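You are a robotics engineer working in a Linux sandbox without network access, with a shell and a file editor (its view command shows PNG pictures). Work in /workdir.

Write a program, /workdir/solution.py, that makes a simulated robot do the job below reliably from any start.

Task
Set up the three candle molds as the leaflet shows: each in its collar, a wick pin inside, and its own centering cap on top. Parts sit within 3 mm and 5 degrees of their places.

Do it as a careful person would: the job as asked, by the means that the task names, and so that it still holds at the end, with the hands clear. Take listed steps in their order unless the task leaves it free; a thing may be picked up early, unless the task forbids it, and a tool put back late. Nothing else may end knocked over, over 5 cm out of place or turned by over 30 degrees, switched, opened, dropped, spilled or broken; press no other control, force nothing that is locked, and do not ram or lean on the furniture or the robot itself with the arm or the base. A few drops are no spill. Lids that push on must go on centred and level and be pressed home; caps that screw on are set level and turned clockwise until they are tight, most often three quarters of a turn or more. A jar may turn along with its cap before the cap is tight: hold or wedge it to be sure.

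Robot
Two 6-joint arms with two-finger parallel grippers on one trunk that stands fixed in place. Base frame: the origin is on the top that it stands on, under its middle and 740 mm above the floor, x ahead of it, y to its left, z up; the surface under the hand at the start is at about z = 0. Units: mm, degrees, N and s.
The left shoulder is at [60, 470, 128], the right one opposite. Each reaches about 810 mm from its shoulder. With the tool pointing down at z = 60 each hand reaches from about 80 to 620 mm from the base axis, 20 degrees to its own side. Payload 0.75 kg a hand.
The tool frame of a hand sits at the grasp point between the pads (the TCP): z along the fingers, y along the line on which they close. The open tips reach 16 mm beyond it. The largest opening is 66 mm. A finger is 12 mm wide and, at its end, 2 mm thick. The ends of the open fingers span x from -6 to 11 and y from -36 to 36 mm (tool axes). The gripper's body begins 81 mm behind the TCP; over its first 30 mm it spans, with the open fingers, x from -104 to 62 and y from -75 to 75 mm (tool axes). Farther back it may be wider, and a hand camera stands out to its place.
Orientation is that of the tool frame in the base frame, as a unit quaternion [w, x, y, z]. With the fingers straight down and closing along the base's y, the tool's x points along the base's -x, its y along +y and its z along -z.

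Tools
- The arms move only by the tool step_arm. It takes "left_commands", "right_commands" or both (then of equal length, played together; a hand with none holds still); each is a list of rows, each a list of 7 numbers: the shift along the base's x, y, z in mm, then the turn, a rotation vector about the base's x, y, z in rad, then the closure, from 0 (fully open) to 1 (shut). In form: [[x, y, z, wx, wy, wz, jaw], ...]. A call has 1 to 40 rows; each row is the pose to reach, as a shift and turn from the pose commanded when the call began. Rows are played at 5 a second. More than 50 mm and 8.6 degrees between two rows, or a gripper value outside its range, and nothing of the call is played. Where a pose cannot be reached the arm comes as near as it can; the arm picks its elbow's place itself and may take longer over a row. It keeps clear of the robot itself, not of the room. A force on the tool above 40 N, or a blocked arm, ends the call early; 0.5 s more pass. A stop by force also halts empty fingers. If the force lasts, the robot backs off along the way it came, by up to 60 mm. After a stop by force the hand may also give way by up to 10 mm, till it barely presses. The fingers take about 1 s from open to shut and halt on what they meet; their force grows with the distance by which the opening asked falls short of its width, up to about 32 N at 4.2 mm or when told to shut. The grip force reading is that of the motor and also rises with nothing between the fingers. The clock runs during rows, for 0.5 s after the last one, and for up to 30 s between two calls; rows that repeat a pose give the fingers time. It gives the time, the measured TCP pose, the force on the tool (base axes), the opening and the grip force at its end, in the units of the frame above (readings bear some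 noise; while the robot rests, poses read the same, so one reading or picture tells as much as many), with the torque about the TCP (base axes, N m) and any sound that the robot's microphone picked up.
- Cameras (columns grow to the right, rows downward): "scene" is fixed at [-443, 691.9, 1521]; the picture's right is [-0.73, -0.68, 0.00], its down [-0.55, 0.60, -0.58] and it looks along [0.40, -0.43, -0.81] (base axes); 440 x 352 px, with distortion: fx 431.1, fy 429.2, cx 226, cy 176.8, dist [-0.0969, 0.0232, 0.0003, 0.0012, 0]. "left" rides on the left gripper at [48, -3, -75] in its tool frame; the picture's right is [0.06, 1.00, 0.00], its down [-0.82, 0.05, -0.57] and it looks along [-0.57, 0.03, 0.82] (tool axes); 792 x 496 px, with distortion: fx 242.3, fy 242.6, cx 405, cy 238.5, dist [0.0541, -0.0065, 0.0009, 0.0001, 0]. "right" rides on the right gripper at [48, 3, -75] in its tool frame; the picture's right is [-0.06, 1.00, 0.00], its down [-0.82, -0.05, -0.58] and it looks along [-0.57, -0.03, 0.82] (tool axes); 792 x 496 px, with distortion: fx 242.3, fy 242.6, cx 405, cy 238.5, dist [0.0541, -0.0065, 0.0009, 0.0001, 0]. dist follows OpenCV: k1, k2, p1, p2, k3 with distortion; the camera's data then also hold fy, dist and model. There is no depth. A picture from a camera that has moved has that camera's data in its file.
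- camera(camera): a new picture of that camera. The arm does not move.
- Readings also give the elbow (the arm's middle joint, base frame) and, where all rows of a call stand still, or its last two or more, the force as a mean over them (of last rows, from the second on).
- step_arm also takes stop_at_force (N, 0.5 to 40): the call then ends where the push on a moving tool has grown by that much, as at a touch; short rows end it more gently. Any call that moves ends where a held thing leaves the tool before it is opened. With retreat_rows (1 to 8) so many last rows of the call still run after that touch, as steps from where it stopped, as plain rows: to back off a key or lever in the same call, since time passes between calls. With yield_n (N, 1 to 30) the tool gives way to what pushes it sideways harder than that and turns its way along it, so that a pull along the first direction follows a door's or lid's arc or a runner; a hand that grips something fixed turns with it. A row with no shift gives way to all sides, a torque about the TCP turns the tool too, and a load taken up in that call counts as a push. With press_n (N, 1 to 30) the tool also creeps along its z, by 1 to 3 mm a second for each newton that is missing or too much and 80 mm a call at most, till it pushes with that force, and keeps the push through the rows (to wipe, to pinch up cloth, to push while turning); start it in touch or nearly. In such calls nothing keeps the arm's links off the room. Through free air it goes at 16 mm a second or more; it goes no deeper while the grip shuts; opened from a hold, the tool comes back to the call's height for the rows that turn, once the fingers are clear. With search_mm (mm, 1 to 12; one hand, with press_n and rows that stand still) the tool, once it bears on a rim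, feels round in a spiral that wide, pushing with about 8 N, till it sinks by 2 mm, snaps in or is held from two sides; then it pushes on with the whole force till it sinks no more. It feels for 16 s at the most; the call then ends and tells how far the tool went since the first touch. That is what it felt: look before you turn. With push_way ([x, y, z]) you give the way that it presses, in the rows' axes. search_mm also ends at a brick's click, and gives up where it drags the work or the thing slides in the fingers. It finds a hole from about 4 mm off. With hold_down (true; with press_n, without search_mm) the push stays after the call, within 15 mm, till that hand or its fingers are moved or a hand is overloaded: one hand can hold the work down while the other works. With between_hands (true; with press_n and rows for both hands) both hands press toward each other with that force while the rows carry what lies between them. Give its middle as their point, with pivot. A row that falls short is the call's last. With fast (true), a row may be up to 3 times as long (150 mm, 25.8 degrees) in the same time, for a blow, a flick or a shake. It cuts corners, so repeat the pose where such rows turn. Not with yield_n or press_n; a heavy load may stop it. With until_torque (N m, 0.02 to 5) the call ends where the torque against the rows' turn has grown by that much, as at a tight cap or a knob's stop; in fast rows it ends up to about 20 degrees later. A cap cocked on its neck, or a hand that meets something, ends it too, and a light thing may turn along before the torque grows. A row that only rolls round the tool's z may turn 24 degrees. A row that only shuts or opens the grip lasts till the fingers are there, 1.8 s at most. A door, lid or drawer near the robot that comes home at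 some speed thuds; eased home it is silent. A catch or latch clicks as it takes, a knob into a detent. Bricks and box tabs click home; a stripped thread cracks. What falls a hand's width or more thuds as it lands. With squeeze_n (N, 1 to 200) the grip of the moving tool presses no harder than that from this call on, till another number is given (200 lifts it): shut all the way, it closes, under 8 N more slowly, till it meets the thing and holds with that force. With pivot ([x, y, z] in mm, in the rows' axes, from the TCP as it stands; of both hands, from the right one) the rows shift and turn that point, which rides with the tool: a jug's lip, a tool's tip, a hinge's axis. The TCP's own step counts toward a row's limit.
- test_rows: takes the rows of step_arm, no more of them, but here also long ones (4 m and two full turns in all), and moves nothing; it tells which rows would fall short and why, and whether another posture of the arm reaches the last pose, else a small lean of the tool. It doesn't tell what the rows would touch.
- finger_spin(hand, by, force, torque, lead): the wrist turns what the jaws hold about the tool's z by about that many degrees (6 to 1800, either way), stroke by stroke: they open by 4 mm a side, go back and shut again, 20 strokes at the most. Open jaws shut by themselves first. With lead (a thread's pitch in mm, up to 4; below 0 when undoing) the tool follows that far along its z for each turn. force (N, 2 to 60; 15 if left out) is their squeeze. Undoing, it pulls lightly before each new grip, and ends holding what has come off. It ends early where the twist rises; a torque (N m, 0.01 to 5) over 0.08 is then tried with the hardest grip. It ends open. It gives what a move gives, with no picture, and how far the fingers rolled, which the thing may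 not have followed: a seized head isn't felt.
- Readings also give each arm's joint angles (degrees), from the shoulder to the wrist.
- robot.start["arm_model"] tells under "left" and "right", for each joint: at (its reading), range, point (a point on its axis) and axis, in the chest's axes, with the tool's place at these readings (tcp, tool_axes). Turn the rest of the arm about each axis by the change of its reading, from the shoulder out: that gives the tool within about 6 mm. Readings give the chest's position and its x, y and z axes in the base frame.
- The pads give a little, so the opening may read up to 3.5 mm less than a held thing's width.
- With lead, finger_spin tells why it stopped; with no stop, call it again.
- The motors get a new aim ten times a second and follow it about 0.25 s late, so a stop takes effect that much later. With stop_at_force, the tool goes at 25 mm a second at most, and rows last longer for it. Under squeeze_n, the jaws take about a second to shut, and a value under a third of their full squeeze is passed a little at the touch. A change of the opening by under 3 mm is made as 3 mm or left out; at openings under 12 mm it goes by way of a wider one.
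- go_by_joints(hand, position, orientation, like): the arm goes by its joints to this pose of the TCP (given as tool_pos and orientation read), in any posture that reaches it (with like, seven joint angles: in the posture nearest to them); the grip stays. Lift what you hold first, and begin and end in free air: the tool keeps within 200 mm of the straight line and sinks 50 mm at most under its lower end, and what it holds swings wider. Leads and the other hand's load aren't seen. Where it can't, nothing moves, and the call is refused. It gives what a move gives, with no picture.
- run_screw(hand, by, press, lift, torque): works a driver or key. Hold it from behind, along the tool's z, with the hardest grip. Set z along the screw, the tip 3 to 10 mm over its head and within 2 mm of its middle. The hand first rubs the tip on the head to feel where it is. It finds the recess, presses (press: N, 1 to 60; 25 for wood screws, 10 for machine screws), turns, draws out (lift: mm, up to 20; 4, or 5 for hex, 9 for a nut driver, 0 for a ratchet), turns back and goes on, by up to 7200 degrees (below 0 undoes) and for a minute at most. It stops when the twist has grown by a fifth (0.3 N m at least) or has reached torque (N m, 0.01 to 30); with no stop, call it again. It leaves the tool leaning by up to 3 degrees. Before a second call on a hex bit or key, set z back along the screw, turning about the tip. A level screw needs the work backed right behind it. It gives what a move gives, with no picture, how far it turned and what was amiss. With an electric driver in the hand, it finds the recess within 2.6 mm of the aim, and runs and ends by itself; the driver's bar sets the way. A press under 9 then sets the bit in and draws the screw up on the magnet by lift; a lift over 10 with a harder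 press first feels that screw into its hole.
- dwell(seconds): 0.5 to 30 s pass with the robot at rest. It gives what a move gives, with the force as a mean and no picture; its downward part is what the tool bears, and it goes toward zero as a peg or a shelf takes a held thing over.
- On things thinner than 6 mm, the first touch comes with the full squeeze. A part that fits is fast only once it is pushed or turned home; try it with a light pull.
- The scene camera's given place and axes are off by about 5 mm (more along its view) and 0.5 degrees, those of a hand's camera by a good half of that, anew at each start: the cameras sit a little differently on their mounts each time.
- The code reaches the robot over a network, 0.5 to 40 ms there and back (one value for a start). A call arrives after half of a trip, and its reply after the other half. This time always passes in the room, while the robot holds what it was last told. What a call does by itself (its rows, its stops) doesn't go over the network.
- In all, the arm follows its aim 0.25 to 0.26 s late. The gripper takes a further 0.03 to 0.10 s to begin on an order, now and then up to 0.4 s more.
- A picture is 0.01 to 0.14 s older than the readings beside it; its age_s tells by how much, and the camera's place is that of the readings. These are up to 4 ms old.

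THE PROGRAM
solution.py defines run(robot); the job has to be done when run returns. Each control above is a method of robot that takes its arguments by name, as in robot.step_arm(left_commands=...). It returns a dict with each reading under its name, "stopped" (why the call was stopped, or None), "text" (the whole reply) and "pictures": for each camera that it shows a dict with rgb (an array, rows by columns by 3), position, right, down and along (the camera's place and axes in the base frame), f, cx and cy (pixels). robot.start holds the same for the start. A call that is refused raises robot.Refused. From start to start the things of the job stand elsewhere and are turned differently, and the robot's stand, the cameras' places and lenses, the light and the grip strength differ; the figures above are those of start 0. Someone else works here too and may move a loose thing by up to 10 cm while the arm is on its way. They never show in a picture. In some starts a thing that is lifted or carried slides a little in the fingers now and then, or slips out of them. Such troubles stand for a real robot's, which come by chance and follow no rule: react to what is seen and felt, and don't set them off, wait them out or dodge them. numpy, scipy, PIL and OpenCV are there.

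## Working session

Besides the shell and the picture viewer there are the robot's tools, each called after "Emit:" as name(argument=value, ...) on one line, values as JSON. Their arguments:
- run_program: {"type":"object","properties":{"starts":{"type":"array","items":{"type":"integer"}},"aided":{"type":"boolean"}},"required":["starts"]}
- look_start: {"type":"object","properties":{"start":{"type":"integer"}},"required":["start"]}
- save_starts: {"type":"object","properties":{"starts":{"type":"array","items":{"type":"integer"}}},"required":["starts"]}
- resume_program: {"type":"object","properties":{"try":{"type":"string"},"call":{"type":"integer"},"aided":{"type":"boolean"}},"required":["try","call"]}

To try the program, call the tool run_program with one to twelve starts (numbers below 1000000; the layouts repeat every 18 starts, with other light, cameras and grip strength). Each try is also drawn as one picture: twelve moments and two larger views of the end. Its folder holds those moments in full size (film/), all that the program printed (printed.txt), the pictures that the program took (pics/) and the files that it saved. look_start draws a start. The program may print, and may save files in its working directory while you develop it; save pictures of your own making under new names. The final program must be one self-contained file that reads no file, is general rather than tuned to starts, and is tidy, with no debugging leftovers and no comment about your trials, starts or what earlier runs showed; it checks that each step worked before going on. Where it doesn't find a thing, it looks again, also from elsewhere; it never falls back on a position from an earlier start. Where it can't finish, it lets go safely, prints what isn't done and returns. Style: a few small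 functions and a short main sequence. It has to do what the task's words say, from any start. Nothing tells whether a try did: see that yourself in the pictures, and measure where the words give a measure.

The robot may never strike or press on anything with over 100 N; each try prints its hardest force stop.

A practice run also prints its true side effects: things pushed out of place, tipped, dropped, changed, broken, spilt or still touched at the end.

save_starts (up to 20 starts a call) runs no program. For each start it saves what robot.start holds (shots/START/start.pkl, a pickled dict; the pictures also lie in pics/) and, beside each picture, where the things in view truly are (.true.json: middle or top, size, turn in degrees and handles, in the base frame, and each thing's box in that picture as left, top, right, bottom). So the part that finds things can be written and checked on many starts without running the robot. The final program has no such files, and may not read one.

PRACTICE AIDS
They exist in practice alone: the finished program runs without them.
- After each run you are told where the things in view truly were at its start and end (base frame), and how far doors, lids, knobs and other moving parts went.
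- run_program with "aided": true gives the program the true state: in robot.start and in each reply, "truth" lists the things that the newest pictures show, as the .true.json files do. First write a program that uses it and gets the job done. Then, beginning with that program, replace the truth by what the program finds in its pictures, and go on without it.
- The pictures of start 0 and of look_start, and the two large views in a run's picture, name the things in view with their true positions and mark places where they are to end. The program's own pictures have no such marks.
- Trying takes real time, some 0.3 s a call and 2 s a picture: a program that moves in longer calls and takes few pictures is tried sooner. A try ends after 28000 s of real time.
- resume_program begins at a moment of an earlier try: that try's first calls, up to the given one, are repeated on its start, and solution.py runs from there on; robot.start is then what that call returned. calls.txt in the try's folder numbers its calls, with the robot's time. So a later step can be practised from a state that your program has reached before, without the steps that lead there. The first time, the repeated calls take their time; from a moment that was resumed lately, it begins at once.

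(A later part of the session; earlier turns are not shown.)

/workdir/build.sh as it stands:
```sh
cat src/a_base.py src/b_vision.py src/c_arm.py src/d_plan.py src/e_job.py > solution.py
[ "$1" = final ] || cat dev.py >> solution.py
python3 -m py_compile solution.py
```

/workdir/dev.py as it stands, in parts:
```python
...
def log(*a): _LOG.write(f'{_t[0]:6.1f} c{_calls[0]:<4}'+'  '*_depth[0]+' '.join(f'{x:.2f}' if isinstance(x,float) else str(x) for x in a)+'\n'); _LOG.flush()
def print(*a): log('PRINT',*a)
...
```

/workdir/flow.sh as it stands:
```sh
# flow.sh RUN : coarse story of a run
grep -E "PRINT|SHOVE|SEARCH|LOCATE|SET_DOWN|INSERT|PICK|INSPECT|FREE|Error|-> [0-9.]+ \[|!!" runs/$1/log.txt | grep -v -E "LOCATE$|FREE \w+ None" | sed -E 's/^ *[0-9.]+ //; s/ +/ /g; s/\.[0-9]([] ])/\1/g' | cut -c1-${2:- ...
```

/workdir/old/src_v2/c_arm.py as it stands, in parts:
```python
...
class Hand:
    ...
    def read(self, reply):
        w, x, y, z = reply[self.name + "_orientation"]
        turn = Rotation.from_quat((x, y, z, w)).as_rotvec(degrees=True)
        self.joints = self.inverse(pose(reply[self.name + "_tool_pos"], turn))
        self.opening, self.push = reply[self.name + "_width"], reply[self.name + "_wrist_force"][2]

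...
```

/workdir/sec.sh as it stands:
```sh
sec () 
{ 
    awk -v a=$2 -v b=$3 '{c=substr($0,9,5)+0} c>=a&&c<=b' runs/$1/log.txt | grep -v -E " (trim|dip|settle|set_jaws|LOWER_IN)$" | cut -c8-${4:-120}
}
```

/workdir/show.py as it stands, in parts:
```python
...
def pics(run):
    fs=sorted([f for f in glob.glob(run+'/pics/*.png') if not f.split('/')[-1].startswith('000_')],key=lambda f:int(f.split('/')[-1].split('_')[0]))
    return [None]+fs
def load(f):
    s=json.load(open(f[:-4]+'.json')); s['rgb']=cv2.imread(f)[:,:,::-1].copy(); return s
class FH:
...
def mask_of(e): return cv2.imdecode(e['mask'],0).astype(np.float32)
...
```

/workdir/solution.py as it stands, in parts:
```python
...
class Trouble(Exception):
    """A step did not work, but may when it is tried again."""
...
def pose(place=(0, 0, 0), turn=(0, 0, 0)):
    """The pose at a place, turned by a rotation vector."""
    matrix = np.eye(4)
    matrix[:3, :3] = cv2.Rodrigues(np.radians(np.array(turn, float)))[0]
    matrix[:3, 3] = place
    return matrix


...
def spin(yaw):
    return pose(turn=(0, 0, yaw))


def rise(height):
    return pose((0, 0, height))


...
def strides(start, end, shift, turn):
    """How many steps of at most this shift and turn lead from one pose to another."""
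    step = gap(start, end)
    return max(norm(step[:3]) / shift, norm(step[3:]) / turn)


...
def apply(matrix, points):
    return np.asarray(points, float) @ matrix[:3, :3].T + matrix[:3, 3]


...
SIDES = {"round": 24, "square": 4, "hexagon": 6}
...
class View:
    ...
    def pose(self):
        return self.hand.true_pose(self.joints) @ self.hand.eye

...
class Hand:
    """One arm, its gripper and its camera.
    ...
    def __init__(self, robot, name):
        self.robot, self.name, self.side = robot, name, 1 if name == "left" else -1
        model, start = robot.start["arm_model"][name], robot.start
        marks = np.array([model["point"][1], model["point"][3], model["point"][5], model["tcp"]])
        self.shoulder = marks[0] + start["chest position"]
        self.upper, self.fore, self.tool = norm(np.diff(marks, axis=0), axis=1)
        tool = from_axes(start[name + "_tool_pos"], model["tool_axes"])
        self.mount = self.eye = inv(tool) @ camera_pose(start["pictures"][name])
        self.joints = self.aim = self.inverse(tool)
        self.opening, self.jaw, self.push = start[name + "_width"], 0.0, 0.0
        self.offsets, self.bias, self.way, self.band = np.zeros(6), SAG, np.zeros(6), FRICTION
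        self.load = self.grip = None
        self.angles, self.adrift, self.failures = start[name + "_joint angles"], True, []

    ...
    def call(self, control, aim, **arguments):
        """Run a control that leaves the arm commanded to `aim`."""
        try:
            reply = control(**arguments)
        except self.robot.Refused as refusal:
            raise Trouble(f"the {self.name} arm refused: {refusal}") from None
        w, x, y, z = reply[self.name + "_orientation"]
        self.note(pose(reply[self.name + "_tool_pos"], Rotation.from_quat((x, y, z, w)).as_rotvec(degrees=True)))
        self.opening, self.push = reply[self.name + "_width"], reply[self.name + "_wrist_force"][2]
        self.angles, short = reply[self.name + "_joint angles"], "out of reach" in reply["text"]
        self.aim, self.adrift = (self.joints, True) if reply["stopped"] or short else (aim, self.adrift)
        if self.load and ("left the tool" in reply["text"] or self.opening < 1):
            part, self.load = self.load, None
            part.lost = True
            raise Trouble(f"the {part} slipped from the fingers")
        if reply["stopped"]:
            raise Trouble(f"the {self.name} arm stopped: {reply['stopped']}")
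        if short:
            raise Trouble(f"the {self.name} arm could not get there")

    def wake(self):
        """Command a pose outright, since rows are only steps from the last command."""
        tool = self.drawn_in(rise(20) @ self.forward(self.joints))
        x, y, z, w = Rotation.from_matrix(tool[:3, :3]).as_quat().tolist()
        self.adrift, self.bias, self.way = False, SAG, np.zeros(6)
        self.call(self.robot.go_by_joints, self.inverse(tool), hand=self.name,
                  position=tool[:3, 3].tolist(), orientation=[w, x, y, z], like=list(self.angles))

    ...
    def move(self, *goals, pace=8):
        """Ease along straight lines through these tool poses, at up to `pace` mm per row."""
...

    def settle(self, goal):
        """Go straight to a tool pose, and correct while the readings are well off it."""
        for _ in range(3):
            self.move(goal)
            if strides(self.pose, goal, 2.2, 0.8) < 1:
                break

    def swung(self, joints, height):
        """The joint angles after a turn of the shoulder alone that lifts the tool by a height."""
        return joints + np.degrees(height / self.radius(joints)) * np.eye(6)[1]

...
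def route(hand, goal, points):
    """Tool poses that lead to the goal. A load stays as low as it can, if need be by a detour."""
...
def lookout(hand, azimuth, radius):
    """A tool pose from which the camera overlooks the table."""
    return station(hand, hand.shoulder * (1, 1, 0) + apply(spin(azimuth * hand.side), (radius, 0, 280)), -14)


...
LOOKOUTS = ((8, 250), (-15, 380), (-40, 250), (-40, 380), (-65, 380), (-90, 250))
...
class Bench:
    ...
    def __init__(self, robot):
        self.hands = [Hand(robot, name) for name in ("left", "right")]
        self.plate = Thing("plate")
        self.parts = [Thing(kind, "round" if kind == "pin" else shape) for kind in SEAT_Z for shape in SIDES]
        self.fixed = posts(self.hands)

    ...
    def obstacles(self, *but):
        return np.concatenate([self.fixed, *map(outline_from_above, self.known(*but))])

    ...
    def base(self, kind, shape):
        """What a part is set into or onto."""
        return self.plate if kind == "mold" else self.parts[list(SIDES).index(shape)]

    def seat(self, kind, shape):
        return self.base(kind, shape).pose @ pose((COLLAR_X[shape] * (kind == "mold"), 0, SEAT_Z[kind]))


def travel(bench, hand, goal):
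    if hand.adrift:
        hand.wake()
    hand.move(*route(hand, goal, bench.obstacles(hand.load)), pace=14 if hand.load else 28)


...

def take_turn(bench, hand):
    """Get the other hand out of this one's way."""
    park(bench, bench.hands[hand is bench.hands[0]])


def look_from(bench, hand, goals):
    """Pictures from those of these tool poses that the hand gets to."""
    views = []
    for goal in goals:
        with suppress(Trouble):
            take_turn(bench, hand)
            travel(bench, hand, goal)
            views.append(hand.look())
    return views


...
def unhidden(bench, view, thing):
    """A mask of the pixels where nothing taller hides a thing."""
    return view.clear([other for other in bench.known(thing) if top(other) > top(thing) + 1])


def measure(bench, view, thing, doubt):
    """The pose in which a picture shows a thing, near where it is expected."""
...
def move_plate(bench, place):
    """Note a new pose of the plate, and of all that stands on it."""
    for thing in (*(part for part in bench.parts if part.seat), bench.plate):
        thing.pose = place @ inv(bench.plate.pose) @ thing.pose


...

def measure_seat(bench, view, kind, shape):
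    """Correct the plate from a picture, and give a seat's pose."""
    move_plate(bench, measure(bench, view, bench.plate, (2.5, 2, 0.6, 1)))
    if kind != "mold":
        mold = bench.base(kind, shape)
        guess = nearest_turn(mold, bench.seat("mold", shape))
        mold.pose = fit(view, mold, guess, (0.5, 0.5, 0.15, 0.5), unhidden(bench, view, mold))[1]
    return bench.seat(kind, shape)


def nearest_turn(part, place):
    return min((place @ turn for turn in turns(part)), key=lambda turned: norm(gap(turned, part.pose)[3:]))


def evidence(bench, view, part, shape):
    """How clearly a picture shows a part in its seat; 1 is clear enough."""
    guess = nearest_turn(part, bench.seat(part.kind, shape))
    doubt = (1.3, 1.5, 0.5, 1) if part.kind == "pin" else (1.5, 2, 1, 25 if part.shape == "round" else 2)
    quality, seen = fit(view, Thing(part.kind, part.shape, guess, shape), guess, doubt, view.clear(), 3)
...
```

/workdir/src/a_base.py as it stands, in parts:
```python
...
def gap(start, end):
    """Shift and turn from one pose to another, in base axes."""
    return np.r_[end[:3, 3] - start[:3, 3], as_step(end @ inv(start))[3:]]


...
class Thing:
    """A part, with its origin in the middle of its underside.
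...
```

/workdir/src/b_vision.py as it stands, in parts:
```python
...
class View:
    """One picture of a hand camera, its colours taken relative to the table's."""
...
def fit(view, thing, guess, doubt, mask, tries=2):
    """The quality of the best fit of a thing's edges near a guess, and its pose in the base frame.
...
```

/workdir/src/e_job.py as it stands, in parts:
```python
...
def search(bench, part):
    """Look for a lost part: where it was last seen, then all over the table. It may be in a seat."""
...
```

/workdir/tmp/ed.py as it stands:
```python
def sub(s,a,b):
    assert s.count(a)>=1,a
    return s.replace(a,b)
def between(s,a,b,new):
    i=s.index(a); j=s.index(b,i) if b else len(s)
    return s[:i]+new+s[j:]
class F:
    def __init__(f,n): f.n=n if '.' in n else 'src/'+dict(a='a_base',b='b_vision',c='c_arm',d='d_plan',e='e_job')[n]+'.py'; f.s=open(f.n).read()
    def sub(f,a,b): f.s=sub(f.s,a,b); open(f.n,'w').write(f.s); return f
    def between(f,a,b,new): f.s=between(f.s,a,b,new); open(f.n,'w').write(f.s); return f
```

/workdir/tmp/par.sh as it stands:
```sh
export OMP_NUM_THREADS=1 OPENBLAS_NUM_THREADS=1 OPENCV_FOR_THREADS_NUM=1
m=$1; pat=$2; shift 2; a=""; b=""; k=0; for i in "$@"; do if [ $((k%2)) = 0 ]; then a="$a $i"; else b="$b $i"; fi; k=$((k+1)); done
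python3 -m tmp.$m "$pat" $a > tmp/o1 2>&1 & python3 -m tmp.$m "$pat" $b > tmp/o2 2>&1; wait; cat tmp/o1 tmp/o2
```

```bash
cd /workdir; . ./sec.sh; sec 035_start125 280 312 150 | cut -c1-150 | grep -v "fit plate" | head -60
```

```text
c283       [pic 64 right ] 
c285       [pic 65 right ] 
c287       [pic 66 right ] 
c289       [pic 67 right ] 
c291       [pic 68 right ] 
c293       [pic 69 right ] 
c293       -> (45s)
c293     TROUBLE the plate is not where it should be
c293   PRINT the plate is not where it should be
c297     [pic 70 left ] 
c297     fit square cap held  q 0.41 [-0.   0.4  0.6  1.3  0.3 -0.1]
c297     fit square cap held  q 0.41 [-0.  0. -0.  0.  0. -0.]
c297     fit square mold  square q 0.54 [-0.5 -0.2  0.5  0.  -0.  -0. ]
c300     settled [16.7  4.1 13.1 -1.5  0.3  3.5]
c301     !! stopped in row 8 (left hand): the force on the tool passed its limit at 40 N (the readings are from after the stop) (hand on the ot
c301     TROUBLE the left arm stopped: stopped in row 8 (left hand): the force on the tool passed its limit at 40 N (the readings are from afte
c301   PRINT the left arm stopped: stopped in row 8 (left hand): the force on the tool passed its limit at 40 N (the readings are from after th
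c302     TROUBLE the left arm refused: it found no way there; nothing moved
c302   PRINT the left arm refused: it found no way there; nothing moved
c304     [pic 71 left ] 
c304     fit square cap held  q 0.36 [ 0.1 -0.4 -0.4 -1.3 -0.7  0.2]
c304     fit square cap held  q 0.36 [ 0.  -0.  -0.  -0.1 -0.   0.1]
c304     fit square mold  square q 0.53 [-0.5 -0.2  0.5  0.  -0.   0.1]
c307     settled [10.   2.6  5.5 -0.7  0.4  2.4]
c310     !! stopped in row 5 (left hand): the arm was blocked (hand on the other arm); the commanded pose is now the measured one
c310     TROUBLE the left arm stopped: stopped in row 5 (left hand): the arm was blocked (hand on the other arm); the commanded pose is now the
c310   PRINT the left arm stopped: stopped in row 5 (left hand): the arm was blocked (hand on the other arm); the commanded pose is now the mea
c310   TROUBLE the left arm stopped: stopped in row 5 (left hand): the arm was blocked (hand on the other arm); the commanded pose is now the m
c310 PRINT the left arm stopped: stopped in row 5 (left hand): the arm was blocked (hand on the other arm); the commanded pose is now the measu
c310 FREE left square cap
c310   SET_DOWN left square cap [380. -40.   0.]
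c311     TROUBLE the left arm refused: it found no way there; nothing moved
c311   TROUBLE the left arm refused: it found no way there; nothing moved
c311 PRINT the left arm refused: it found no way there; nothing moved
c311 FREE left square cap
c311   SET_DOWN left square cap [380. -40.   0.]
```

```bash
cd /workdir; . ./sec.sh; sec 035_start126 283 346 150 | cut -c1-130 | head -110
```

```text
c286       [pic 63 right ] 
c288       [pic 64 right ] 
c290       [pic 65 right ] 
c292       [pic 66 right ] 
c294       [pic 67 right ] 
c296       [pic 68 right ] 
c296       fit plate   q 0.44 [-0.2  4.9 -0.8  0.2  0.2 -1.5]
c296       fit plate   q 0.47 [ 0.4  4.  -1.3  0.3  0.2 -1.6]
c296       fit plate   q 0.43 [ 1.   4.7  0.2  0.5  0.5 -1.6]
c296       fit plate   q 0.38 [ 1.8  5.1 -0.9 -0.  -0.1 -1.5]
c296       fit plate   q 0.38 [ 0.5  4.3 -1.1 -0.1 -0.2 -1.6]
c296       fit plate   q 0.35 [-0.3  4.4  0.1 -0.1 -0.2 -1.6]
c296       -> (42s)
c296     TROUBLE the plate is not where it should be
c296   PRINT the plate is not where it should be
c300     [pic 69 left ] 
c300     fit square cap held  q 0.44 [ 0.  -0.  -0.  -0.  -0.1  0. ]
c300     fit square cap held  q 0.43 [-0.  0.  0.  0.  0. -0.]
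c300     fit plate   q 0.51 [-0.4 -0.9  0.  -0.1 -0.   0.2]
c300     fit square mold  square q 0.37 [ 0.4  0.4  0.  -0.  -0.  -0.3]
c303     settled [ 4.6  6.6 -7.9  1.4 -0.1  0.5]
c306     settled [-44.   -7.6 -13.6   1.6   1.4  -4.8]
c307     . [-30.8  -9.5 -10.1   2.9 -11.3  -5. ] F 4.80 w 54.00
c308     . [ -4.9  -4.2  -1.8   4.7 -20.1  -6.9] F 9.70 w 54.00
c309     . [  4.4   0.7  -0.2   6.  -21.5  -6.8] F 11.50 w 54.00
c310     . [  3.7   0.4  -0.3   5.7 -20.7  -6.7] F 12.60 w 54.00
c311     . [  1.2   1.   -0.7   5.6 -19.8  -6.3] F 13.20 w 54.20
c312     . [  0.3   0.1  -1.2   5.4 -19.5  -6.5] F 9.10 w 54.20
c313     . [  0.2  -0.4  -1.5   5.2 -19.6  -6.3] F 16.90 w 54.20
c313     dip -> 8.79 F 16.90
c313     wiggle
c314     . [ -0.9  -1.2  -2.5   5.2 -19.4  -5.9] F 14.00 w 54.00
c315     . [ -0.9  -1.2  -2.5   5.3 -19.6  -6.1] F 16.20 w 54.00
c315     dip -> 7.79 F 16.20
c315     TROUBLE the square cap did not go all the way down
c315   PRINT the square cap did not go all the way down
c317     [pic 70 left ] square mold [276.0, -35.0, 50.0] t20 y86.0; wick pin [279.0, -27.0, 70.0] t20 y-141.0
c317     fit square cap held  q 0.19 [-0.1 -0.9 -2.2  2.7 -1.7 -0. ]
c317     fit square cap held  q 0.43 [ 0.   0.1  0.1  0.1 -0.1  0.1]
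c317     fit plate   q 0.43 [-0.4 -0.6  0.8 -0.1  0.1  0. ]
c317     fit square mold  square q 0.19 [ 1.  -0.2  0.7 -0.   0.   0.4]
c320     settled [ 0.4  0.3  1.  -0.2 -0.1  0.1]
c323     settled [ 1.2 -1.2  5.6 -0.7 -0.4 -0.1]
c324     . [-0.5 -0.1 12.5 -0.9 -0.6 -0.4] F 7.00 w 54.00
c325     . [ 0.4 -1.1 12.  -0.9 -0.9 -0.2] F 6.30 w 54.00
c326     . [ 0.1 -1.5 12.5 -1.1 -0.9 -0.4] F 12.00 w 54.00
c326     dip -> 23.42 F 12.00
c326     wiggle
c327     . [ 0.8 -1.4 12.5 -1.  -0.5  0.2] F 11.50 w 54.00
c328     . [ 0.8 -1.3 12.7 -1.1 -0.6  0. ] F 14.80 w 54.00
c328     dip -> 23.61 F 14.80
c328     TROUBLE the square cap did not go all the way down
c328   PRINT the square cap did not go all the way down
c330     [pic 71 left ] square mold [276.0, -34.0, 50.0] t20 y85.0; wick pin [279.0, -27.0, 70.0] t20 y-142.0
c330     fit square cap held  q 0.48 [ 0.4 -0.1  0.2 -0.3 -0.9 -0. ]
c330     fit square cap held  q 0.48 [ 0. -0.  0.  0. -0.  0.]
c330     fit plate   q 0.22 [ 1.2  0.6 -0.4  0.1  0.2  0.6]
c330     fit plate   q 0.24 [ 1.   0.4 -0.3  0.3  0.5  0.8]
c330     FIND_PLATE
c335       [pic 72 right ] square mold [276.0, -34.0, 50.0] t20 y85.0; wick pin [279.0, -27.0, 70.0] t20 y-142.0
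c337       [pic 73 right ] square mold [276.0, -34.0, 50.0] t20 y85.0; wick pin [279.0, -27.0, 70.0] t20 y-142.0
c339       [pic 74 right ] square mold [276.0, -34.0, 50.0] t20 y85.0; wick pin [279.0, -27.0, 70.0] t20 y-142.0
c341       [pic 75 right ] square mold [276.0, -34.0, 50.0] t20 y85.0; wick pin [279.0, -27.0, 70.0] t20 y-142.0
c343       [pic 76 right ] square mold [276.0, -34.0, 50.0] t20 y85.0; wick pin [279.0, -27.0, 70.0] t20 y-142.0
c345       [pic 77 right ] square mold [276.0, -34.0, 50.0] t20 y85.0; wick pin [279.0, -27.0, 70.0] t20 y-142.0
c345       fit plate   q 0.44 [ 0.2  2.5 -0.4  0.2  0.3 -1.6]
c345       fit plate   q 0.55 [ 0.8  1.5 -0.9  0.2  0.1 -1.7]
c345       fit plate   q 0.37 [ 1.5  2.   0.2  0.3  0.5 -1.6]
c345       fit plate   q 0.36 [ 2.3  2.6 -0.7 -0.1 -0.6 -1.5]
c345       fit plate   q 0.37 [ 1.5  2.1 -0.6 -0.5 -0.5 -1.8]
c345       fit plate   q 0.35 [ 0.2  1.9  0.1 -0.1 -0.1 -1.6]
c345       -> (45s)
c345     TROUBLE the plate is not where it should be
c345   PRINT the plate is not where it should be
c345   TROUBLE the plate is not where it should be
c345 PRINT the plate is not where it should be
c345 FREE left square cap
c345   SET_DOWN left square cap [140.  160.   18.7]
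```

```bash
cd /workdir; . ./sec.sh; sec 035_start125 272 279 130 | tail -7; sec 035_start126 275 282 130 | tail -7; sec 035_start125 425 470 140 | grep -v -E "fit plate|\. \[|settled|mold " | cut -c1-120 | tail -48
```

```text
c275 INSERT left square cap square
c278     [pic 63 left ] 
c278     fit square cap held  q 0.34 [-0.1 -0.1 -0.3  0.1 -0.  -0.1]
c278     fit square cap held  q 0.34 [ 0.  0.  0.  0. -0.  0.]
c278     fit plate   q 0.00 [-0. -0. -0. -0. -0.  0.]
c278     fit plate   q 0.00 [-0. -0. -0. -0. -0.  0.]
c278     FIND_PLATE
c279 INSERT left square cap square
c281     [pic 62 left ] 
c281     fit square cap held  q 0.46 [-0.   0.  -0.1  0.1  0.  -0.1]
c281     fit square cap held  q 0.46 [-0. -0. -0.  0.  0. -0.]
c281     fit plate   q 0.00 [ 0. -0. -0. -0.  0.  0.]
c281     fit plate   q 0.00 [ 0. -0. -0. -0.  0.  0.]
c281     FIND_PLATE
c456     fit hexagon cap  hexagon q 0.56 [-0.3 -0.6  0.5  0.1 -0.4  0.1]
c456     fit pin  hexagon q 0.21 [-0.  -0.3 -0.3  0.1  0.1  0. ]
c456     -> hexagon (0s)
c456   -> (42s)
c456 INSPECT
c458   [pic 108 right ] wick pin [254.0, -191.0, 67.0] t8 y-149.0
c460   [pic 109 right ] wick pin [254.0, -191.0, 67.0] t8 y-149.0
c462   [pic 110 right ] wick pin [254.0, -191.0, 67.0] t8 y-149.0
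c464   [pic 111 right ] wick pin [254.0, -191.0, 67.0] t8 y-149.0
c466   [pic 112 right ] wick pin [254.0, -191.0, 67.0] t8 y-149.0
c468   [pic 113 right ] wick pin [254.0, -191.0, 67.0] t8 y-149.0
c468   CONFIRM round cap round
c468     fit round cap  round q 0.70 [-0.5  0.7 -0.6  0.1 -0.2  0.3]
c468     fit pin  round q 0.46 [-0.1  1.1  0.2 -0.3  0.   0. ]
c468     fit round cap  round q 0.67 [-0.8  0.  -0.3 -0.2 -0.2  0.3]
c468     fit pin  round q 0.51 [-0.5  0.5 -0.  -0.1 -0.1 -0. ]
c468     fit round cap  round q 0.66 [-0.4  0.5 -0.8 -0.5 -0.9  0.3]
c468     fit pin  round q 0.55 [-0.2  0.3  0.5 -0.  -0.1 -0. ]
c468     fit round cap  round q 0.62 [ 0.1  0.  -0.3 -0.1 -0.6  0.2]
c468     fit pin  round q 0.60 [-0.2  0.2  0.4 -0.1 -0.1  0. ]
c468     -> round (1s)
c468   CONFIRM square cap square
c468     fit square cap  square q 0.65 [ 0.8  0.9 -0.1 -0.2 -0.6  0.5]
c468     fit pin  square q 0.61 [ 0.2  0.3 -0.  -0.1  0.1  0. ]
c468     fit square cap  square q 0.56 [-0.2  0.2  0.4 -0.2  0.6 -0.1]
c468     fit pin  square q 0.48 [-0.3  0.1 -0.1 -0.1 -0.1 -0. ]
c468     fit square cap  square q 0.62 [ 0.  -0.1  0.3 -0.2 -0.2  0.1]
c468     fit pin  square q 0.44 [-0.   0.6  0.7 -0.1  0.   0. ]
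c468     fit square cap  square q 0.61 [ 0.5  0.3 -0.5 -0.4 -1.1  0.5]
c468     fit pin  square q 0.57 [-0.2  0.4  0.3 -0.2 -0.1 -0. ]
c468     fit square cap  square q 0.58 [-0.1  0.5 -0.9 -0.9 -0.3  0.3]
c468     fit pin  square q 0.53 [-0.4  0.4  0.7 -0.  -0.2 -0. ]
c468     fit square cap  square q 0.55 [ 0.8 -0.5 -0.1 -0.5  0.   0.2]
c468     fit pin  square q 0.58 [ 0.5  0.3  0.5 -0.1  0.1  0. ]
c468     -> square (1s)
c468   CONFIRM hexagon cap hexagon
c468     fit hexagon cap  hexagon q 0.57 [ 0.6 -0.1 -0.4 -0.3 -0.2  0.4]
c468     fit pin  hexagon q 0.38 [ 0.   0.   0.1  0.  -0.  -0. ]
c468     fit hexagon cap  hexagon q 0.51 [-0.  -0.4 -0.2 -0.2 -0.5  1. ]
c468     fit pin  hexagon q 0.14 [ 0.4 -0.3 -0.   0.   0.1  0. ]
c468     fit hexagon cap  hexagon q 0.60 [ 0.7 -0.9 -0.5  0.2 -0.4  0.2]
c468     fit pin  hexagon q 0.30 [ 0.6 -0.7  0.3  0.1  0.2 -0. ]
c468     -> hexagon (1s)
c468   -> True (22s)
c468 FREE left None
c468 FREE right None
c469 PRINT All three molds are set up.
c469 END real 1013.20
```

```bash
cd /workdir; python3 show.py 035_start125 63 035_start126 62
```

```text
(no output)
```

View /workdir/tmp/a.png

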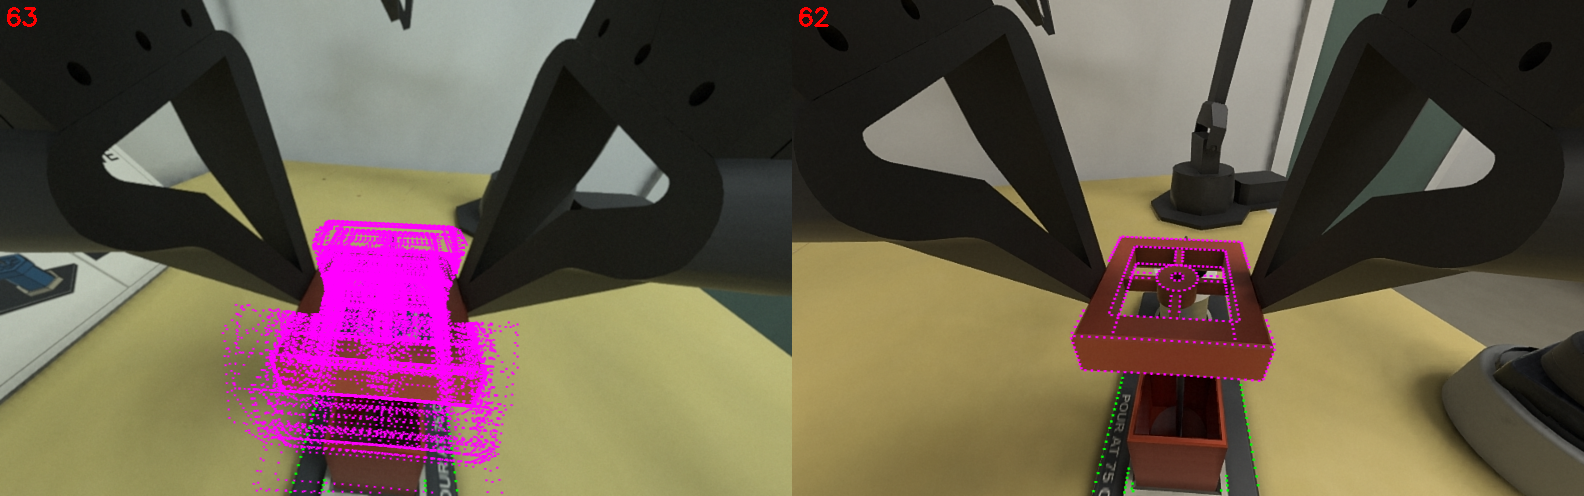

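```bash
cd /workdir; . ./sec.sh; sh flow.sh 035_start125 | sed -n '/c311/,$p' | cut -c1-90 | tail -22; grep -n -m3 "wick pin \[25" runs/035_start125/log.txt | cut -c1-140; sec 035_start125 418 446 140 | grep -v -E "fit plate|settled" | cut -c1-125 | head -44
```

```text
c311 PRINT the left arm refused: it found no way there; nothing moved
c311 FREE left square cap
c311 SET_DOWN left square cap [380. -40. 0.]
c322 SEARCH square cap [379 -40 0]
c335 -> 0.65 [380. -41 0] 1.57 (21s)
c335 PICK right square cap [380. -41 0]
c348 INSERT right square cap square
c368 PICK left hexagon cap [116 282 -0]
c373 PRINT the hexagon cap is not where it should be
c375 SEARCH hexagon cap [116 282 -2]
c390 -> 0.62 [ 27 258. 1] 1.84 (25s)
c402 -> 0.62 [ 27. 257 -2. ] 0.93 (17s)
c402 PICK left hexagon cap [ 27 258. 1]
c412 SET_DOWN left hexagon cap [140. -40. 0.]
c423 PICK right hexagon cap [138 -38 -0]
c437 INSERT right hexagon cap hexagon
c456 INSPECT
c469 PRINT All three molds are set up.
606: 882.5 c456   [pic 107 right ] wick pin [254.0, -191.0, 67.0] t8 y-149.0
615: 887.5 c458   [pic 108 right ] wick pin [254.0, -191.0, 67.0] t8 y-149.0
616: 891.1 c460   [pic 109 right ] wick pin [254.0, -191.0, 67.0] t8 y-149.0
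c419   dip -> 7.88 F 9.20
c422   -> (18s)
c423 [pic 102 left ] 
c423 fit hexagon cap   q 0.56 [-0.3 -0.1 -1.  -2.2 -0.1  0. ]
c423 PLAN hexagon cap hexagon
c423   -> 1.65 right 0.00 None (0s)
c423 PICK right hexagon cap [138.4 -38.9  -0.9]
c426   [pic 103 right ] 
c426   fit hexagon cap   q 0.59 [ 1.3 -0.1  1.2  0.7 -0.4 -0.4]
c428   [pic 104 right ] 
c428   fit hexagon cap   q 0.63 [ 0.3  0.1 -0.   0.7 -0.1  0.1]
c437   [pic 105 right ] 
c437   fit hexagon cap held  q 0.52 [-1.4  0.3  1.2  0.8  0.8 -0.4]
c437   fit hexagon cap held  q 0.52 [-0.   0.   0.   0.1  0.  -0. ]
c437   -> width 54.30 (21s)
c437 INSERT right hexagon cap hexagon
c439     [pic 106 right ] 
c439     fit hexagon cap held  q 0.53 [-0.1 -0.   0.1 -0.2  0.3  0.1]
c439     fit hexagon cap held  q 0.53 [-0. -0.  0. -0. -0.  0.]
c439     fit hexagon mold  hexagon q 0.00 [ 0.  0. -0.  0.  0.  0.]
c446     . [0.8 0.5 3.5 0.6 0.9 0.1] F -0.90 w 54.30
```

```bash
cd /workdir; . ./sec.sh; sec 035_start125 439 456 140 | cut -c1-125 | head -30;  python3 show.py 035_start125 106 107 109 110
```

```text
c439     [pic 106 right ] 
c439     fit hexagon cap held  q 0.53 [-0.1 -0.   0.1 -0.2  0.3  0.1]
c439     fit hexagon cap held  q 0.53 [-0. -0.  0. -0. -0.  0.]
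c439     fit plate   q 0.47 [-3.  -1.4  0.7  0.  -0.1 -0.8]
c439     fit hexagon mold  hexagon q 0.00 [ 0.  0. -0.  0.  0.  0.]
c442     settled [ -1.9  -7.1 -13.5   0.8  -0.7   0.4]
c445     settled [ 0.1 -0.3 -0.7 -0.4  0.2  0.3]
c446     . [0.8 0.5 3.5 0.6 0.9 0.1] F -0.90 w 54.30
c447     . [ 1.   0.4 -0.2  0.1  1.2  0.1] F -0.60 w 54.30
c448     . [ 1.2  0.6 -0.4  0.1  1.2  0.1] F 4.60 w 54.30
c449     . [ 1.2  0.8 -0.5  0.1  1.4  0.1] F 11.60 w 54.30
c449     dip -> 10.49 F 11.60
c449     wiggle
c450     . [ 1.2  2.1 -5.8 -0.5  1.8  0.5] F 1.00 w 54.30
c451     . [ 0.9  2.1 -6.1 -0.5  1.9  0.2] F 2.40 w 54.30
c452     . [ 0.9  2.1 -6.2 -0.5  1.9  0.1] F 8.60 w 54.30
c452     dip -> 4.77 F 8.60
c452     -> (35s)
c456   [pic 107 right ] wick pin [254.0, -191.0, 67.0] t8 y-149.0
c456   CONFIRM hexagon cap hexagon
c456     fit plate   q 0.76 [-0.   2.9 -0.3 -0.2  0.   0.1]
c456     fit hexagon mold  hexagon q 0.00 [ 0.  0.  0.  0. -0.  0.]
c456     fit hexagon cap  hexagon q 0.56 [-0.3 -0.6  0.5  0.1 -0.4  0.1]
c456     fit pin  hexagon q 0.21 [-0.  -0.3 -0.3  0.1  0.1  0. ]
c456     -> hexagon (0s)
c456   -> (42s)
c456 INSPECT
```

View /workdir/tmp/a.png

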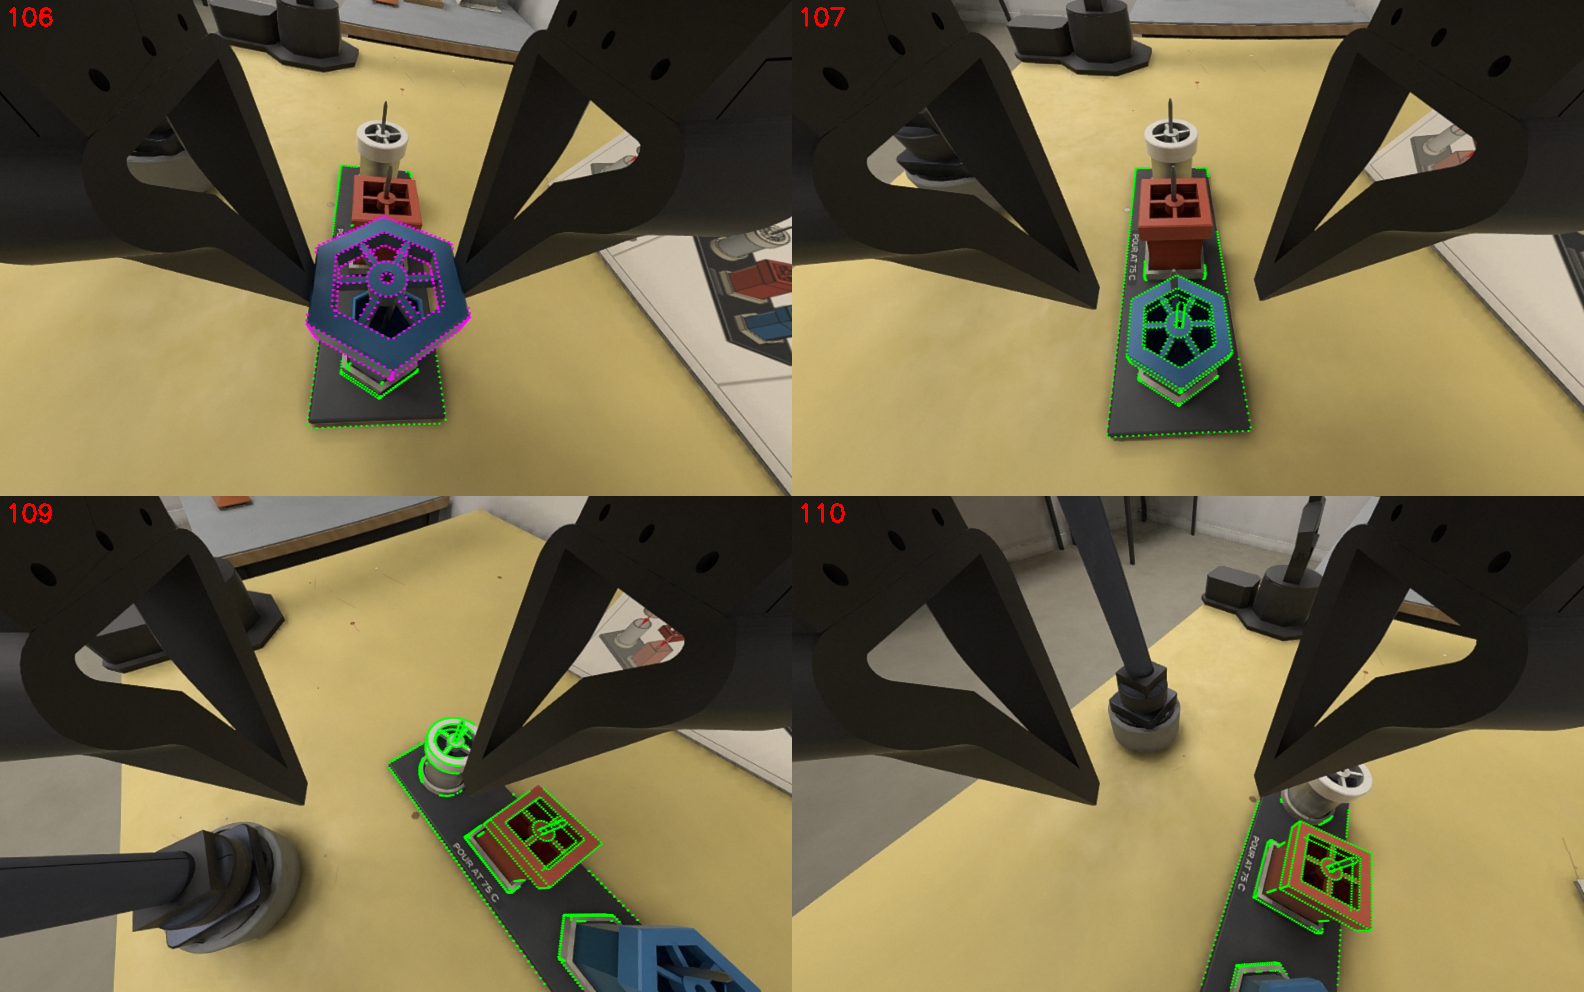

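```bash
cd /workdir; cat > tmp/stl.py <<'E'
import glob,re,sys,numpy as np
E=[]
for f in sorted(sum((glob.glob(f'runs/{r}_start*/log.txt') for r in sys.argv[1:]),[])):
    ctx=''; k=0
    for l in open(f):
        m=re.search(r'(PICK|INSERT|SET_DOWN|SHOVE) (\w+) ([a-z ]+)',l)
        if m: ctx=m.group(1)+' '+m.group(2)+' '+m.group(3).strip(); k=0
        if 'LOWER_IN' in l: k=0
        if 'settled' in l:
            v=np.array(l.split('[')[1].split(']')[0].split(),float); E.append((f[5:-8],l.split()[1],ctx,k,v)); k+=1
n=np.array([np.linalg.norm(e[4][:3]) for e in E]); print(len(n),np.percentile(n,[50,90,99]).round(1))
for e in E:
    if np.linalg.norm(e[4][:3])>4.5: print(*e)
E
python3 tmp/stl.py 027 028 035
```

```text
1286 [1.2 2.1 5.1]
027_start86 c238 PICK left pin 1 [ 0.1  2.7 -3.9  0.5  0.2  0.2]
027_start87 c362 INSERT left hexagon cap hexagon 1 [ 1.  -1.7  8.5 -0.6 -0.3 -0.3]
027_start88 c237 PICK left pin 1 [ 1.2 -1.9  4.6 -0.3 -0.5 -0.1]
027_start89 c249 INSERT left round cap round 0 [-1.3  4.3 -2.   0.8  0.9  0.1]
027_start92 c480 INSERT left hexagon cap hexagon 0 [ 1.   0.3  4.8 -0.3  0.1  0.1]
027_start93 c259 INSERT left round cap round 1 [-0.6  2.3 -4.4  0.9  0.2 -0.1]
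027_start93 c289 INSERT left square cap square 1 [-1.6  2.5 -4.2  0.6  0.4 -0.3]
028_start98 c164 PICK right pin 0 [-2.6 -1.4 -4.  -0.6  0.5  0.3]
035_start120 c58 INSERT right round mold round 0 [-2.9 -1.8 -7.  -0.9  0.6  0.3]
035_start121 c258 INSERT left round cap round 0 [ 2.3 -0.7  4.2 -0.2 -0.  -0.1]
035_start125 c272 PICK left square cap 1 [ 5.  -1.9  0.4  0.1  0.1  0.2]
035_start125 c300 INSERT left square cap square 0 [16.7  4.1 13.1 -1.5  0.3  3.5]
035_start125 c307 INSERT left square cap square 0 [10.   2.6  5.5 -0.7  0.4  2.4]
035_start125 c354 INSERT right square cap square 1 [ 1.8  2.1  4.3  0.4 -0.6 -0.4]
035_start125 c431 PICK right hexagon cap 0 [ 2.2 15.9  1.9  2.1 -0.6  0.4]
035_start125 c442 INSERT right hexagon cap hexagon 0 [ -1.9  -7.1 -13.5   0.8  -0.7   0.4]
035_start126 c303 INSERT left square cap square 0 [ 4.6  6.6 -7.9  1.4 -0.1  0.5]
035_start126 c306 INSERT left square cap square 1 [-44.   -7.6 -13.6   1.6   1.4  -4.8]
035_start126 c323 INSERT left square cap square 1 [ 1.2 -1.2  5.6 -0.7 -0.4 -0.1]
035_start127 c300 INSERT left square cap square 0 [ 0.   2.2 -4.6  0.9  0.6 -0. ]
```

```bash
cd /workdir
cat > tmp/wide.py <<'E'
from show import *
np.set_printoptions(suppress=True,precision=1,linewidth=200)
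R=[]
for run in sorted(sum((glob.glob(f'runs/{r}') for r in sys.argv[2:]),[])):
    F=pickle.load(open(run+'/fits.pkl','rb')); P=pics(run)
    for e in F:
        if e['ctx']=='lower_in' and e['kind']=='mold' and not e['held']:
            v=View(FH(e),load(P[e['n']])); t=Thing('mold',e['shape'],e['guess'],e['seat'])
            q,p=fit(v,t,e['guess'],(2.5,1,.15,.5),mask_of(e),3); q0,p0=e['out']; d=gap(p0,p)[:3]; R.append((q0,q,norm(d[:2])))
            if norm(d[:2])>1.2 or 0<q<.3: print(run[5:],e['n'],e['shape'],'%.2f %.2f'%(q0,q),d)
R=np.array(R); print(len(R),'zero',(R[:,1]==0).sum(),np.percentile(R[R[:,1]>0],[5,50,95],axis=0).round(2).tolist())
E
time sh tmp/par.sh wide x '027_start*' '028_start*' '035_start12[0-4]' '035_start12[5-9]'
```

```text
027_start84 62 hexagon 0.12 0.39 [ 0.7  3.5 -0.1]
027_start85 67 round 0.24 0.26 [-0.1 -0.9  0.1]
027_start87 52 round 0.39 0.53 [-3.3  2.7 -0.1]
027_start89 44 round 0.50 0.55 [-3.4  1.1  0.1]
027_start92 62 round 0.44 0.00 [ 1.7 -1.8 -0. ]
027_start92 80 round 0.29 0.29 [-0.1 -0.1 -0.1]
027_start92 102 round 0.54 0.41 [-0.2  1.4  0.2]
035_start122 57 round 0.32 0.23 [-0.5 -0.1 -0.1]
035_start123 50 round 0.46 0.46 [ 1.4 -2.3  0.2]
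117 zero 13 [[0.34, 0.36, 0.02], [0.54, 0.55, 0.09], [0.69, 0.69, 0.8]]
028_start100 80 hexagon 0.13 0.30 [-1.9  2.5  0.1]
028_start101 77 hexagon 0.24 0.25 [ 0.2 -0.2 -0. ]
028_start102 62 hexagon 0.13 0.15 [-0.1 -0.   0. ]
028_start105 42 round 0.58 0.50 [ 1.2 -2.7  0.2]
028_start106 88 hexagon 0.25 0.30 [ 0.   0.6 -0.2]
028_start98 57 round 0.27 0.28 [-0.1 -0.2  0. ]
035_start125 43 round 0.27 0.46 [-0.3 -1.6 -0.1]
035_start126 70 square 0.19 0.23 [-0.2 -0.4  0.7]
035_start126 93 square 0.14 0.18 [-0.9 -1.5 -0.1]
035_start126 106 square 0.03 0.32 [-0.1 -9.1 -0.1]
035_start127 50 round 0.51 0.46 [ 1.4 -2.   0.1]
035_start127 65 hexagon 0.41 0.43 [ 1.6 -1.6 -0. ]
035_start129 78 hexagon 0.16 0.28 [ 1.5  4.7 -0.2]
109 zero 5 [[0.2, 0.28, 0.03], [0.54, 0.55, 0.1], [0.65, 0.66, 2.14]]
real	0m9.845s
user	0m18.351s
sys	0m0.277s
```

```bash
cd /workdir; python3 - <<'E'
exec(open('tmp/ed.py').read())
c=F('c'); e=F('e')
c.sub('''        self.load = self.grip = None
''','''        self.load = self.grip = self.other = None
''')
c.sub('''        self.aim, self.adrift = (self.joints, True) if reply["stopped"] or short else (aim, self.adrift)
''','''        self.aim = aim
        if reply["stopped"] or short:
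            self.aim, self.adrift, self.other.adrift = self.joints, True, True
''')
c.between('    def settle(self, goal):','    def swung','''    def settle(self, goal):
        """Go straight to a tool pose, and correct while the readings are well off it."""
        for leeway in (1, 1, 1.5, 1.5, 2, 3):
            self.move(goal)
            if strides(self.pose, goal, 2.2, 0.8) < leeway:
                return
        raise Trouble(f"the {self.name} hand does not settle")

''')
e.sub('''        self.plate = Thing("plate")
''','''        self.hands[1].other, self.hands[0].other = self.hands
        self.plate = Thing("plate")
''')
e.between('def travel(','def look_from','''def cross(bench, hand, goal):
    if hand.adrift:
        hand.wake()
    hand.move(*route(hand, goal, bench.obstacles(hand.load)), pace=14 if hand.load else 28)


def park(bench, hand):
    if strides(hand.pose, lookout(hand, *LOOKOUTS[0]), 40, 20) > 1:
        cross(bench, hand, lookout(hand, *LOOKOUTS[0]))


def travel(bench, hand, goal):
    """Take a hand to a tool pose, with the other hand out of its way."""
    park(bench, hand.other)
    cross(bench, hand, goal)


''')
e.sub('''            take_turn(bench, hand)
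''','').sub('''    take_turn(bench, hand)
''','')
e.between('def measure_seat(','def nearest_turn','''def measure_seat(bench, view, kind, shape):
    """Correct the plate from a picture, and give a seat's pose. A load may hide the plate or the mold."""
    seen = False
    with suppress(Trouble):
        move_plate(bench, measure(bench, view, bench.plate, (2.5, 2, 0.6, 1)))
        seen = True
    if kind != "mold":
        mold = bench.base(kind, shape)
        guess, mask = nearest_turn(mold, bench.seat("mold", shape)), unhidden(bench, view, mold)
        close, wide = (fit(view, mold, guess, (shift, 0.5, 0.15, 0.5), mask) for shift in (0.5, 2.5))
        quality, mold.pose = wide if wide[0] > close[0] + 0.1 else close
        seen = seen or quality > 0.35
    if not seen:
        raise Trouble("the plate is not where it should be")
    return bench.seat(kind, shape)


''')
E
grep -n take_turn src/*.py
cat > tmp/exp_window.py <<'E'

_rng=np.random.default_rng(_K); _todo=set(SIDES); _li=lower_in; _st=Hand.settle; _off=[None]
def lower_in(bench,hand,shape):
    if hand.load.kind=='cap' and shape in _todo: _todo.discard(shape); _off[0]=pose(apply(spin(_rng.uniform(0,360)),(11,0,0)))
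    return _li(bench,hand,shape)
def _st2(self,goal):
    if _off[0] is not None and self.load:
        o,_off[0]=_off[0],None; _st(self,o@goal); self.move(rise(-24)@o@goal); return _st(self,rise(-24)@goal)
    return _st(self,goal)
Hand.settle=_st2
E
sh build.sh; cat tmp/exp_window.py >> solution.py
```

```text
(no output)
```

Emit:
run_program(starts=[131,132,133,134], aided=true)

```text
start 131: the program ran to its end; ended at 931 s after 525 calls; force stops 0; side effects: none; picture: runs/036_start131/film.png
truly, at the start (base frame, mm): pouring plate middle [160.0, 70.0, 11.0], turned 84.0 degrees; round mold middle [305.0, -146.0, 33.0], turned -47.0 degrees; wick pin middle [322.0, 53.0, 51.0], turned 153.0 degrees; round centering cap middle [358.0, 442.0, 8.0], turned 146.0 degrees; square mold middle [200.0, -324.0, 33.0], turned 72.0 degrees; wick pin middle [410.0, 261.0, 51.0], turned -142.0 degrees; square centering cap middle [368.0, 151.0, 8.0], turned -9.0 degrees; hexagon mold middle [306.0, -341.0, 33.0], turned 13.0 degrees; wick pin middle [435.0, -35.0, 51.0], turned 41.0 degrees; hexagon centering cap middle [215.0, 384.0, 8.0], turned -171.0 degrees; leaflet middle [629.0, -34.0, 133.0], turned -85.0 degrees
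truly, at the end (base frame, mm): pouring plate middle [160.0, 70.0, 11.0], turned 84.0 degrees; round mold middle [149.0, -30.0, 43.0], turned -97.0 degrees; wick pin middle [159.0, 70.0, 65.0], turned -169.0 degrees; round centering cap middle [149.0, -30.0, 77.0], turned 39.0 degrees; square mold middle [159.0, 70.0, 43.0], turned 84.0 degrees; square centering cap middle [159.0, 70.0, 77.0], turned -6.0 degrees; hexagon mold middle [170.0, 169.0, 43.0], turned -36.0 degrees; wick pin middle [178.0, 171.0, 67.0], turned 19.0 degrees; hexagon centering cap middle [170.0, 169.0, 77.0], turned 144.0 degrees

start 132: the program ran to its end; ended at 1135 s after 583 calls; force stops 0; side effects: none; picture: runs/036_start132/film.png
truly, at the start (base frame, mm): pouring plate middle [202.0, -18.0, 11.0], turned -109.0 degrees; round mold middle [48.0, -212.0, 33.0], turned -141.0 degrees; wick pin middle [370.0, 115.0, 51.0], turned 137.0 degrees; round centering cap middle [299.0, 250.0, 8.0], turned -97.0 degrees; square mold middle [295.0, -320.0, 33.0], turned -1.0 degrees; wick pin middle [110.0, 255.0, 51.0], turned 43.0 degrees; square centering cap middle [375.0, 36.0, 8.0], turned -1.0 degrees; hexagon mold middle [406.0, -378.0, 33.0], turned 42.0 degrees; wick pin middle [411.0, -140.0, 51.0], turned -7.0 degrees; hexagon centering cap middle [430.0, 200.0, 8.0], turned 137.0 degrees; leaflet middle [583.0, -85.0, 133.0], turned -90.0 degrees
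truly, at the end (base frame, mm): pouring plate middle [202.0, -18.0, 11.0], turned -109.0 degrees; round mold middle [234.0, 77.0, 43.0], turned -142.0 degrees; wick pin middle [234.0, 77.0, 65.0], turned 91.0 degrees; round centering cap middle [234.0, 77.0, 77.0], turned -110.0 degrees; square mold middle [201.0, -18.0, 43.0], turned 161.0 degrees; wick pin middle [170.0, -112.0, 65.0], turned 41.0 degrees; square centering cap middle [202.0, -19.0, 77.0], turned -109.0 degrees; hexagon mold middle [170.0, -112.0, 43.0], turned 71.0 degrees; wick pin middle [201.0, -11.0, 67.0], turned 22.0 degrees; hexagon centering cap middle [170.0, -112.0, 77.0], turned 71.0 degrees

start 133: the program ran to its end; ended at 1024 s after 536 calls; force stops 0; side effects: none; picture: runs/036_start133/film.png
truly, at the start (base frame, mm): pouring plate middle [141.0, 76.0, 11.0], turned -85.0 degrees; round mold middle [316.0, -260.0, 33.0], turned 111.0 degrees; wick pin middle [289.0, 129.0, 51.0], turned -144.0 degrees; round centering cap middle [294.0, 459.0, 8.0], turned 97.0 degrees; square mold middle [501.0, -170.0, 33.0], turned 178.0 degrees; wick pin middle [261.0, 252.0, 51.0], turned 113.0 degrees; square centering cap middle [435.0, 131.0, 8.0], turned -142.0 degrees; hexagon mold middle [313.0, -120.0, 33.0], turned 135.0 degrees; wick pin middle [276.0, -37.0, 51.0], turned 78.0 degrees; hexagon centering cap middle [261.0, 360.0, 8.0], turned 63.0 degrees; leaflet middle [618.0, 90.0, 133.0], turned -90.0 degrees
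truly, at the end (base frame, mm): pouring plate middle [141.0, 76.0, 11.0], turned -85.0 degrees; round mold middle [131.0, 176.0, 43.0], turned -125.0 degrees; wick pin middle [141.0, 76.0, 65.0], turned -170.0 degrees; round centering cap middle [131.0, 176.0, 77.0], turned -40.0 degrees; square mold middle [140.0, 76.0, 43.0], turned -175.0 degrees; wick pin middle [131.0, 176.0, 65.0], turned 29.0 degrees; square centering cap middle [140.0, 76.0, 77.0], turned -175.0 degrees; hexagon mold middle [150.0, -23.0, 43.0], turned 155.0 degrees; wick pin middle [150.0, -23.0, 65.0], turned 123.0 degrees; hexagon centering cap middle [151.0, -23.0, 77.0], turned 35.0 degrees

start 134: the program ran to its end; ended at 1326 s after 674 calls; force stops 0; side effects: none; picture: runs/036_start134/film.png
truly, at the start (base frame, mm): pouring plate middle [307.0, -70.0, 11.0], turned -91.0 degrees; round mold middle [101.0, -5.0, 33.0], turned -85.0 degrees; wick pin middle [459.0, 70.0, 51.0], turned 98.0 degrees; round centering cap middle [310.0, 171.0, 8.0], turned 45.0 degrees; square mold middle [183.0, -197.0, 33.0], turned 38.0 degrees; wick pin middle [191.0, 55.0, 51.0], turned -132.0 degrees; square centering cap middle [139.0, 283.0, 8.0], turned -165.0 degrees; hexagon mold middle [480.0, -238.0, 33.0], turned 12.0 degrees; wick pin middle [415.0, -57.0, 51.0], turned 8.0 degrees; hexagon centering cap middle [418.0, 201.0, 8.0], turned -166.0 degrees; leaflet middle [686.0, -14.0, 133.0], turned -91.0 degrees
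truly, at the end (base frame, mm): pouring plate middle [307.0, -70.0, 11.0], turned -91.0 degrees; round mold middle [310.0, 30.0, 43.0], turned -136.0 degrees; wick pin middle [305.0, -169.0, 65.0], turned 96.0 degrees; round centering cap middle [310.0, 30.0, 77.0], turned 39.0 degrees; square mold middle [307.0, -69.0, 43.0], turned -91.0 degrees; wick pin middle [302.0, 32.0, 67.0], turned -126.0 degrees; square centering cap middle [307.0, -69.0, 77.0], turned -2.0 degrees; hexagon mold middle [305.0, -169.0, 43.0], turned 29.0 degrees; hexagon centering cap middle [305.0, -169.0, 77.0], turned -150.0 degrees
```

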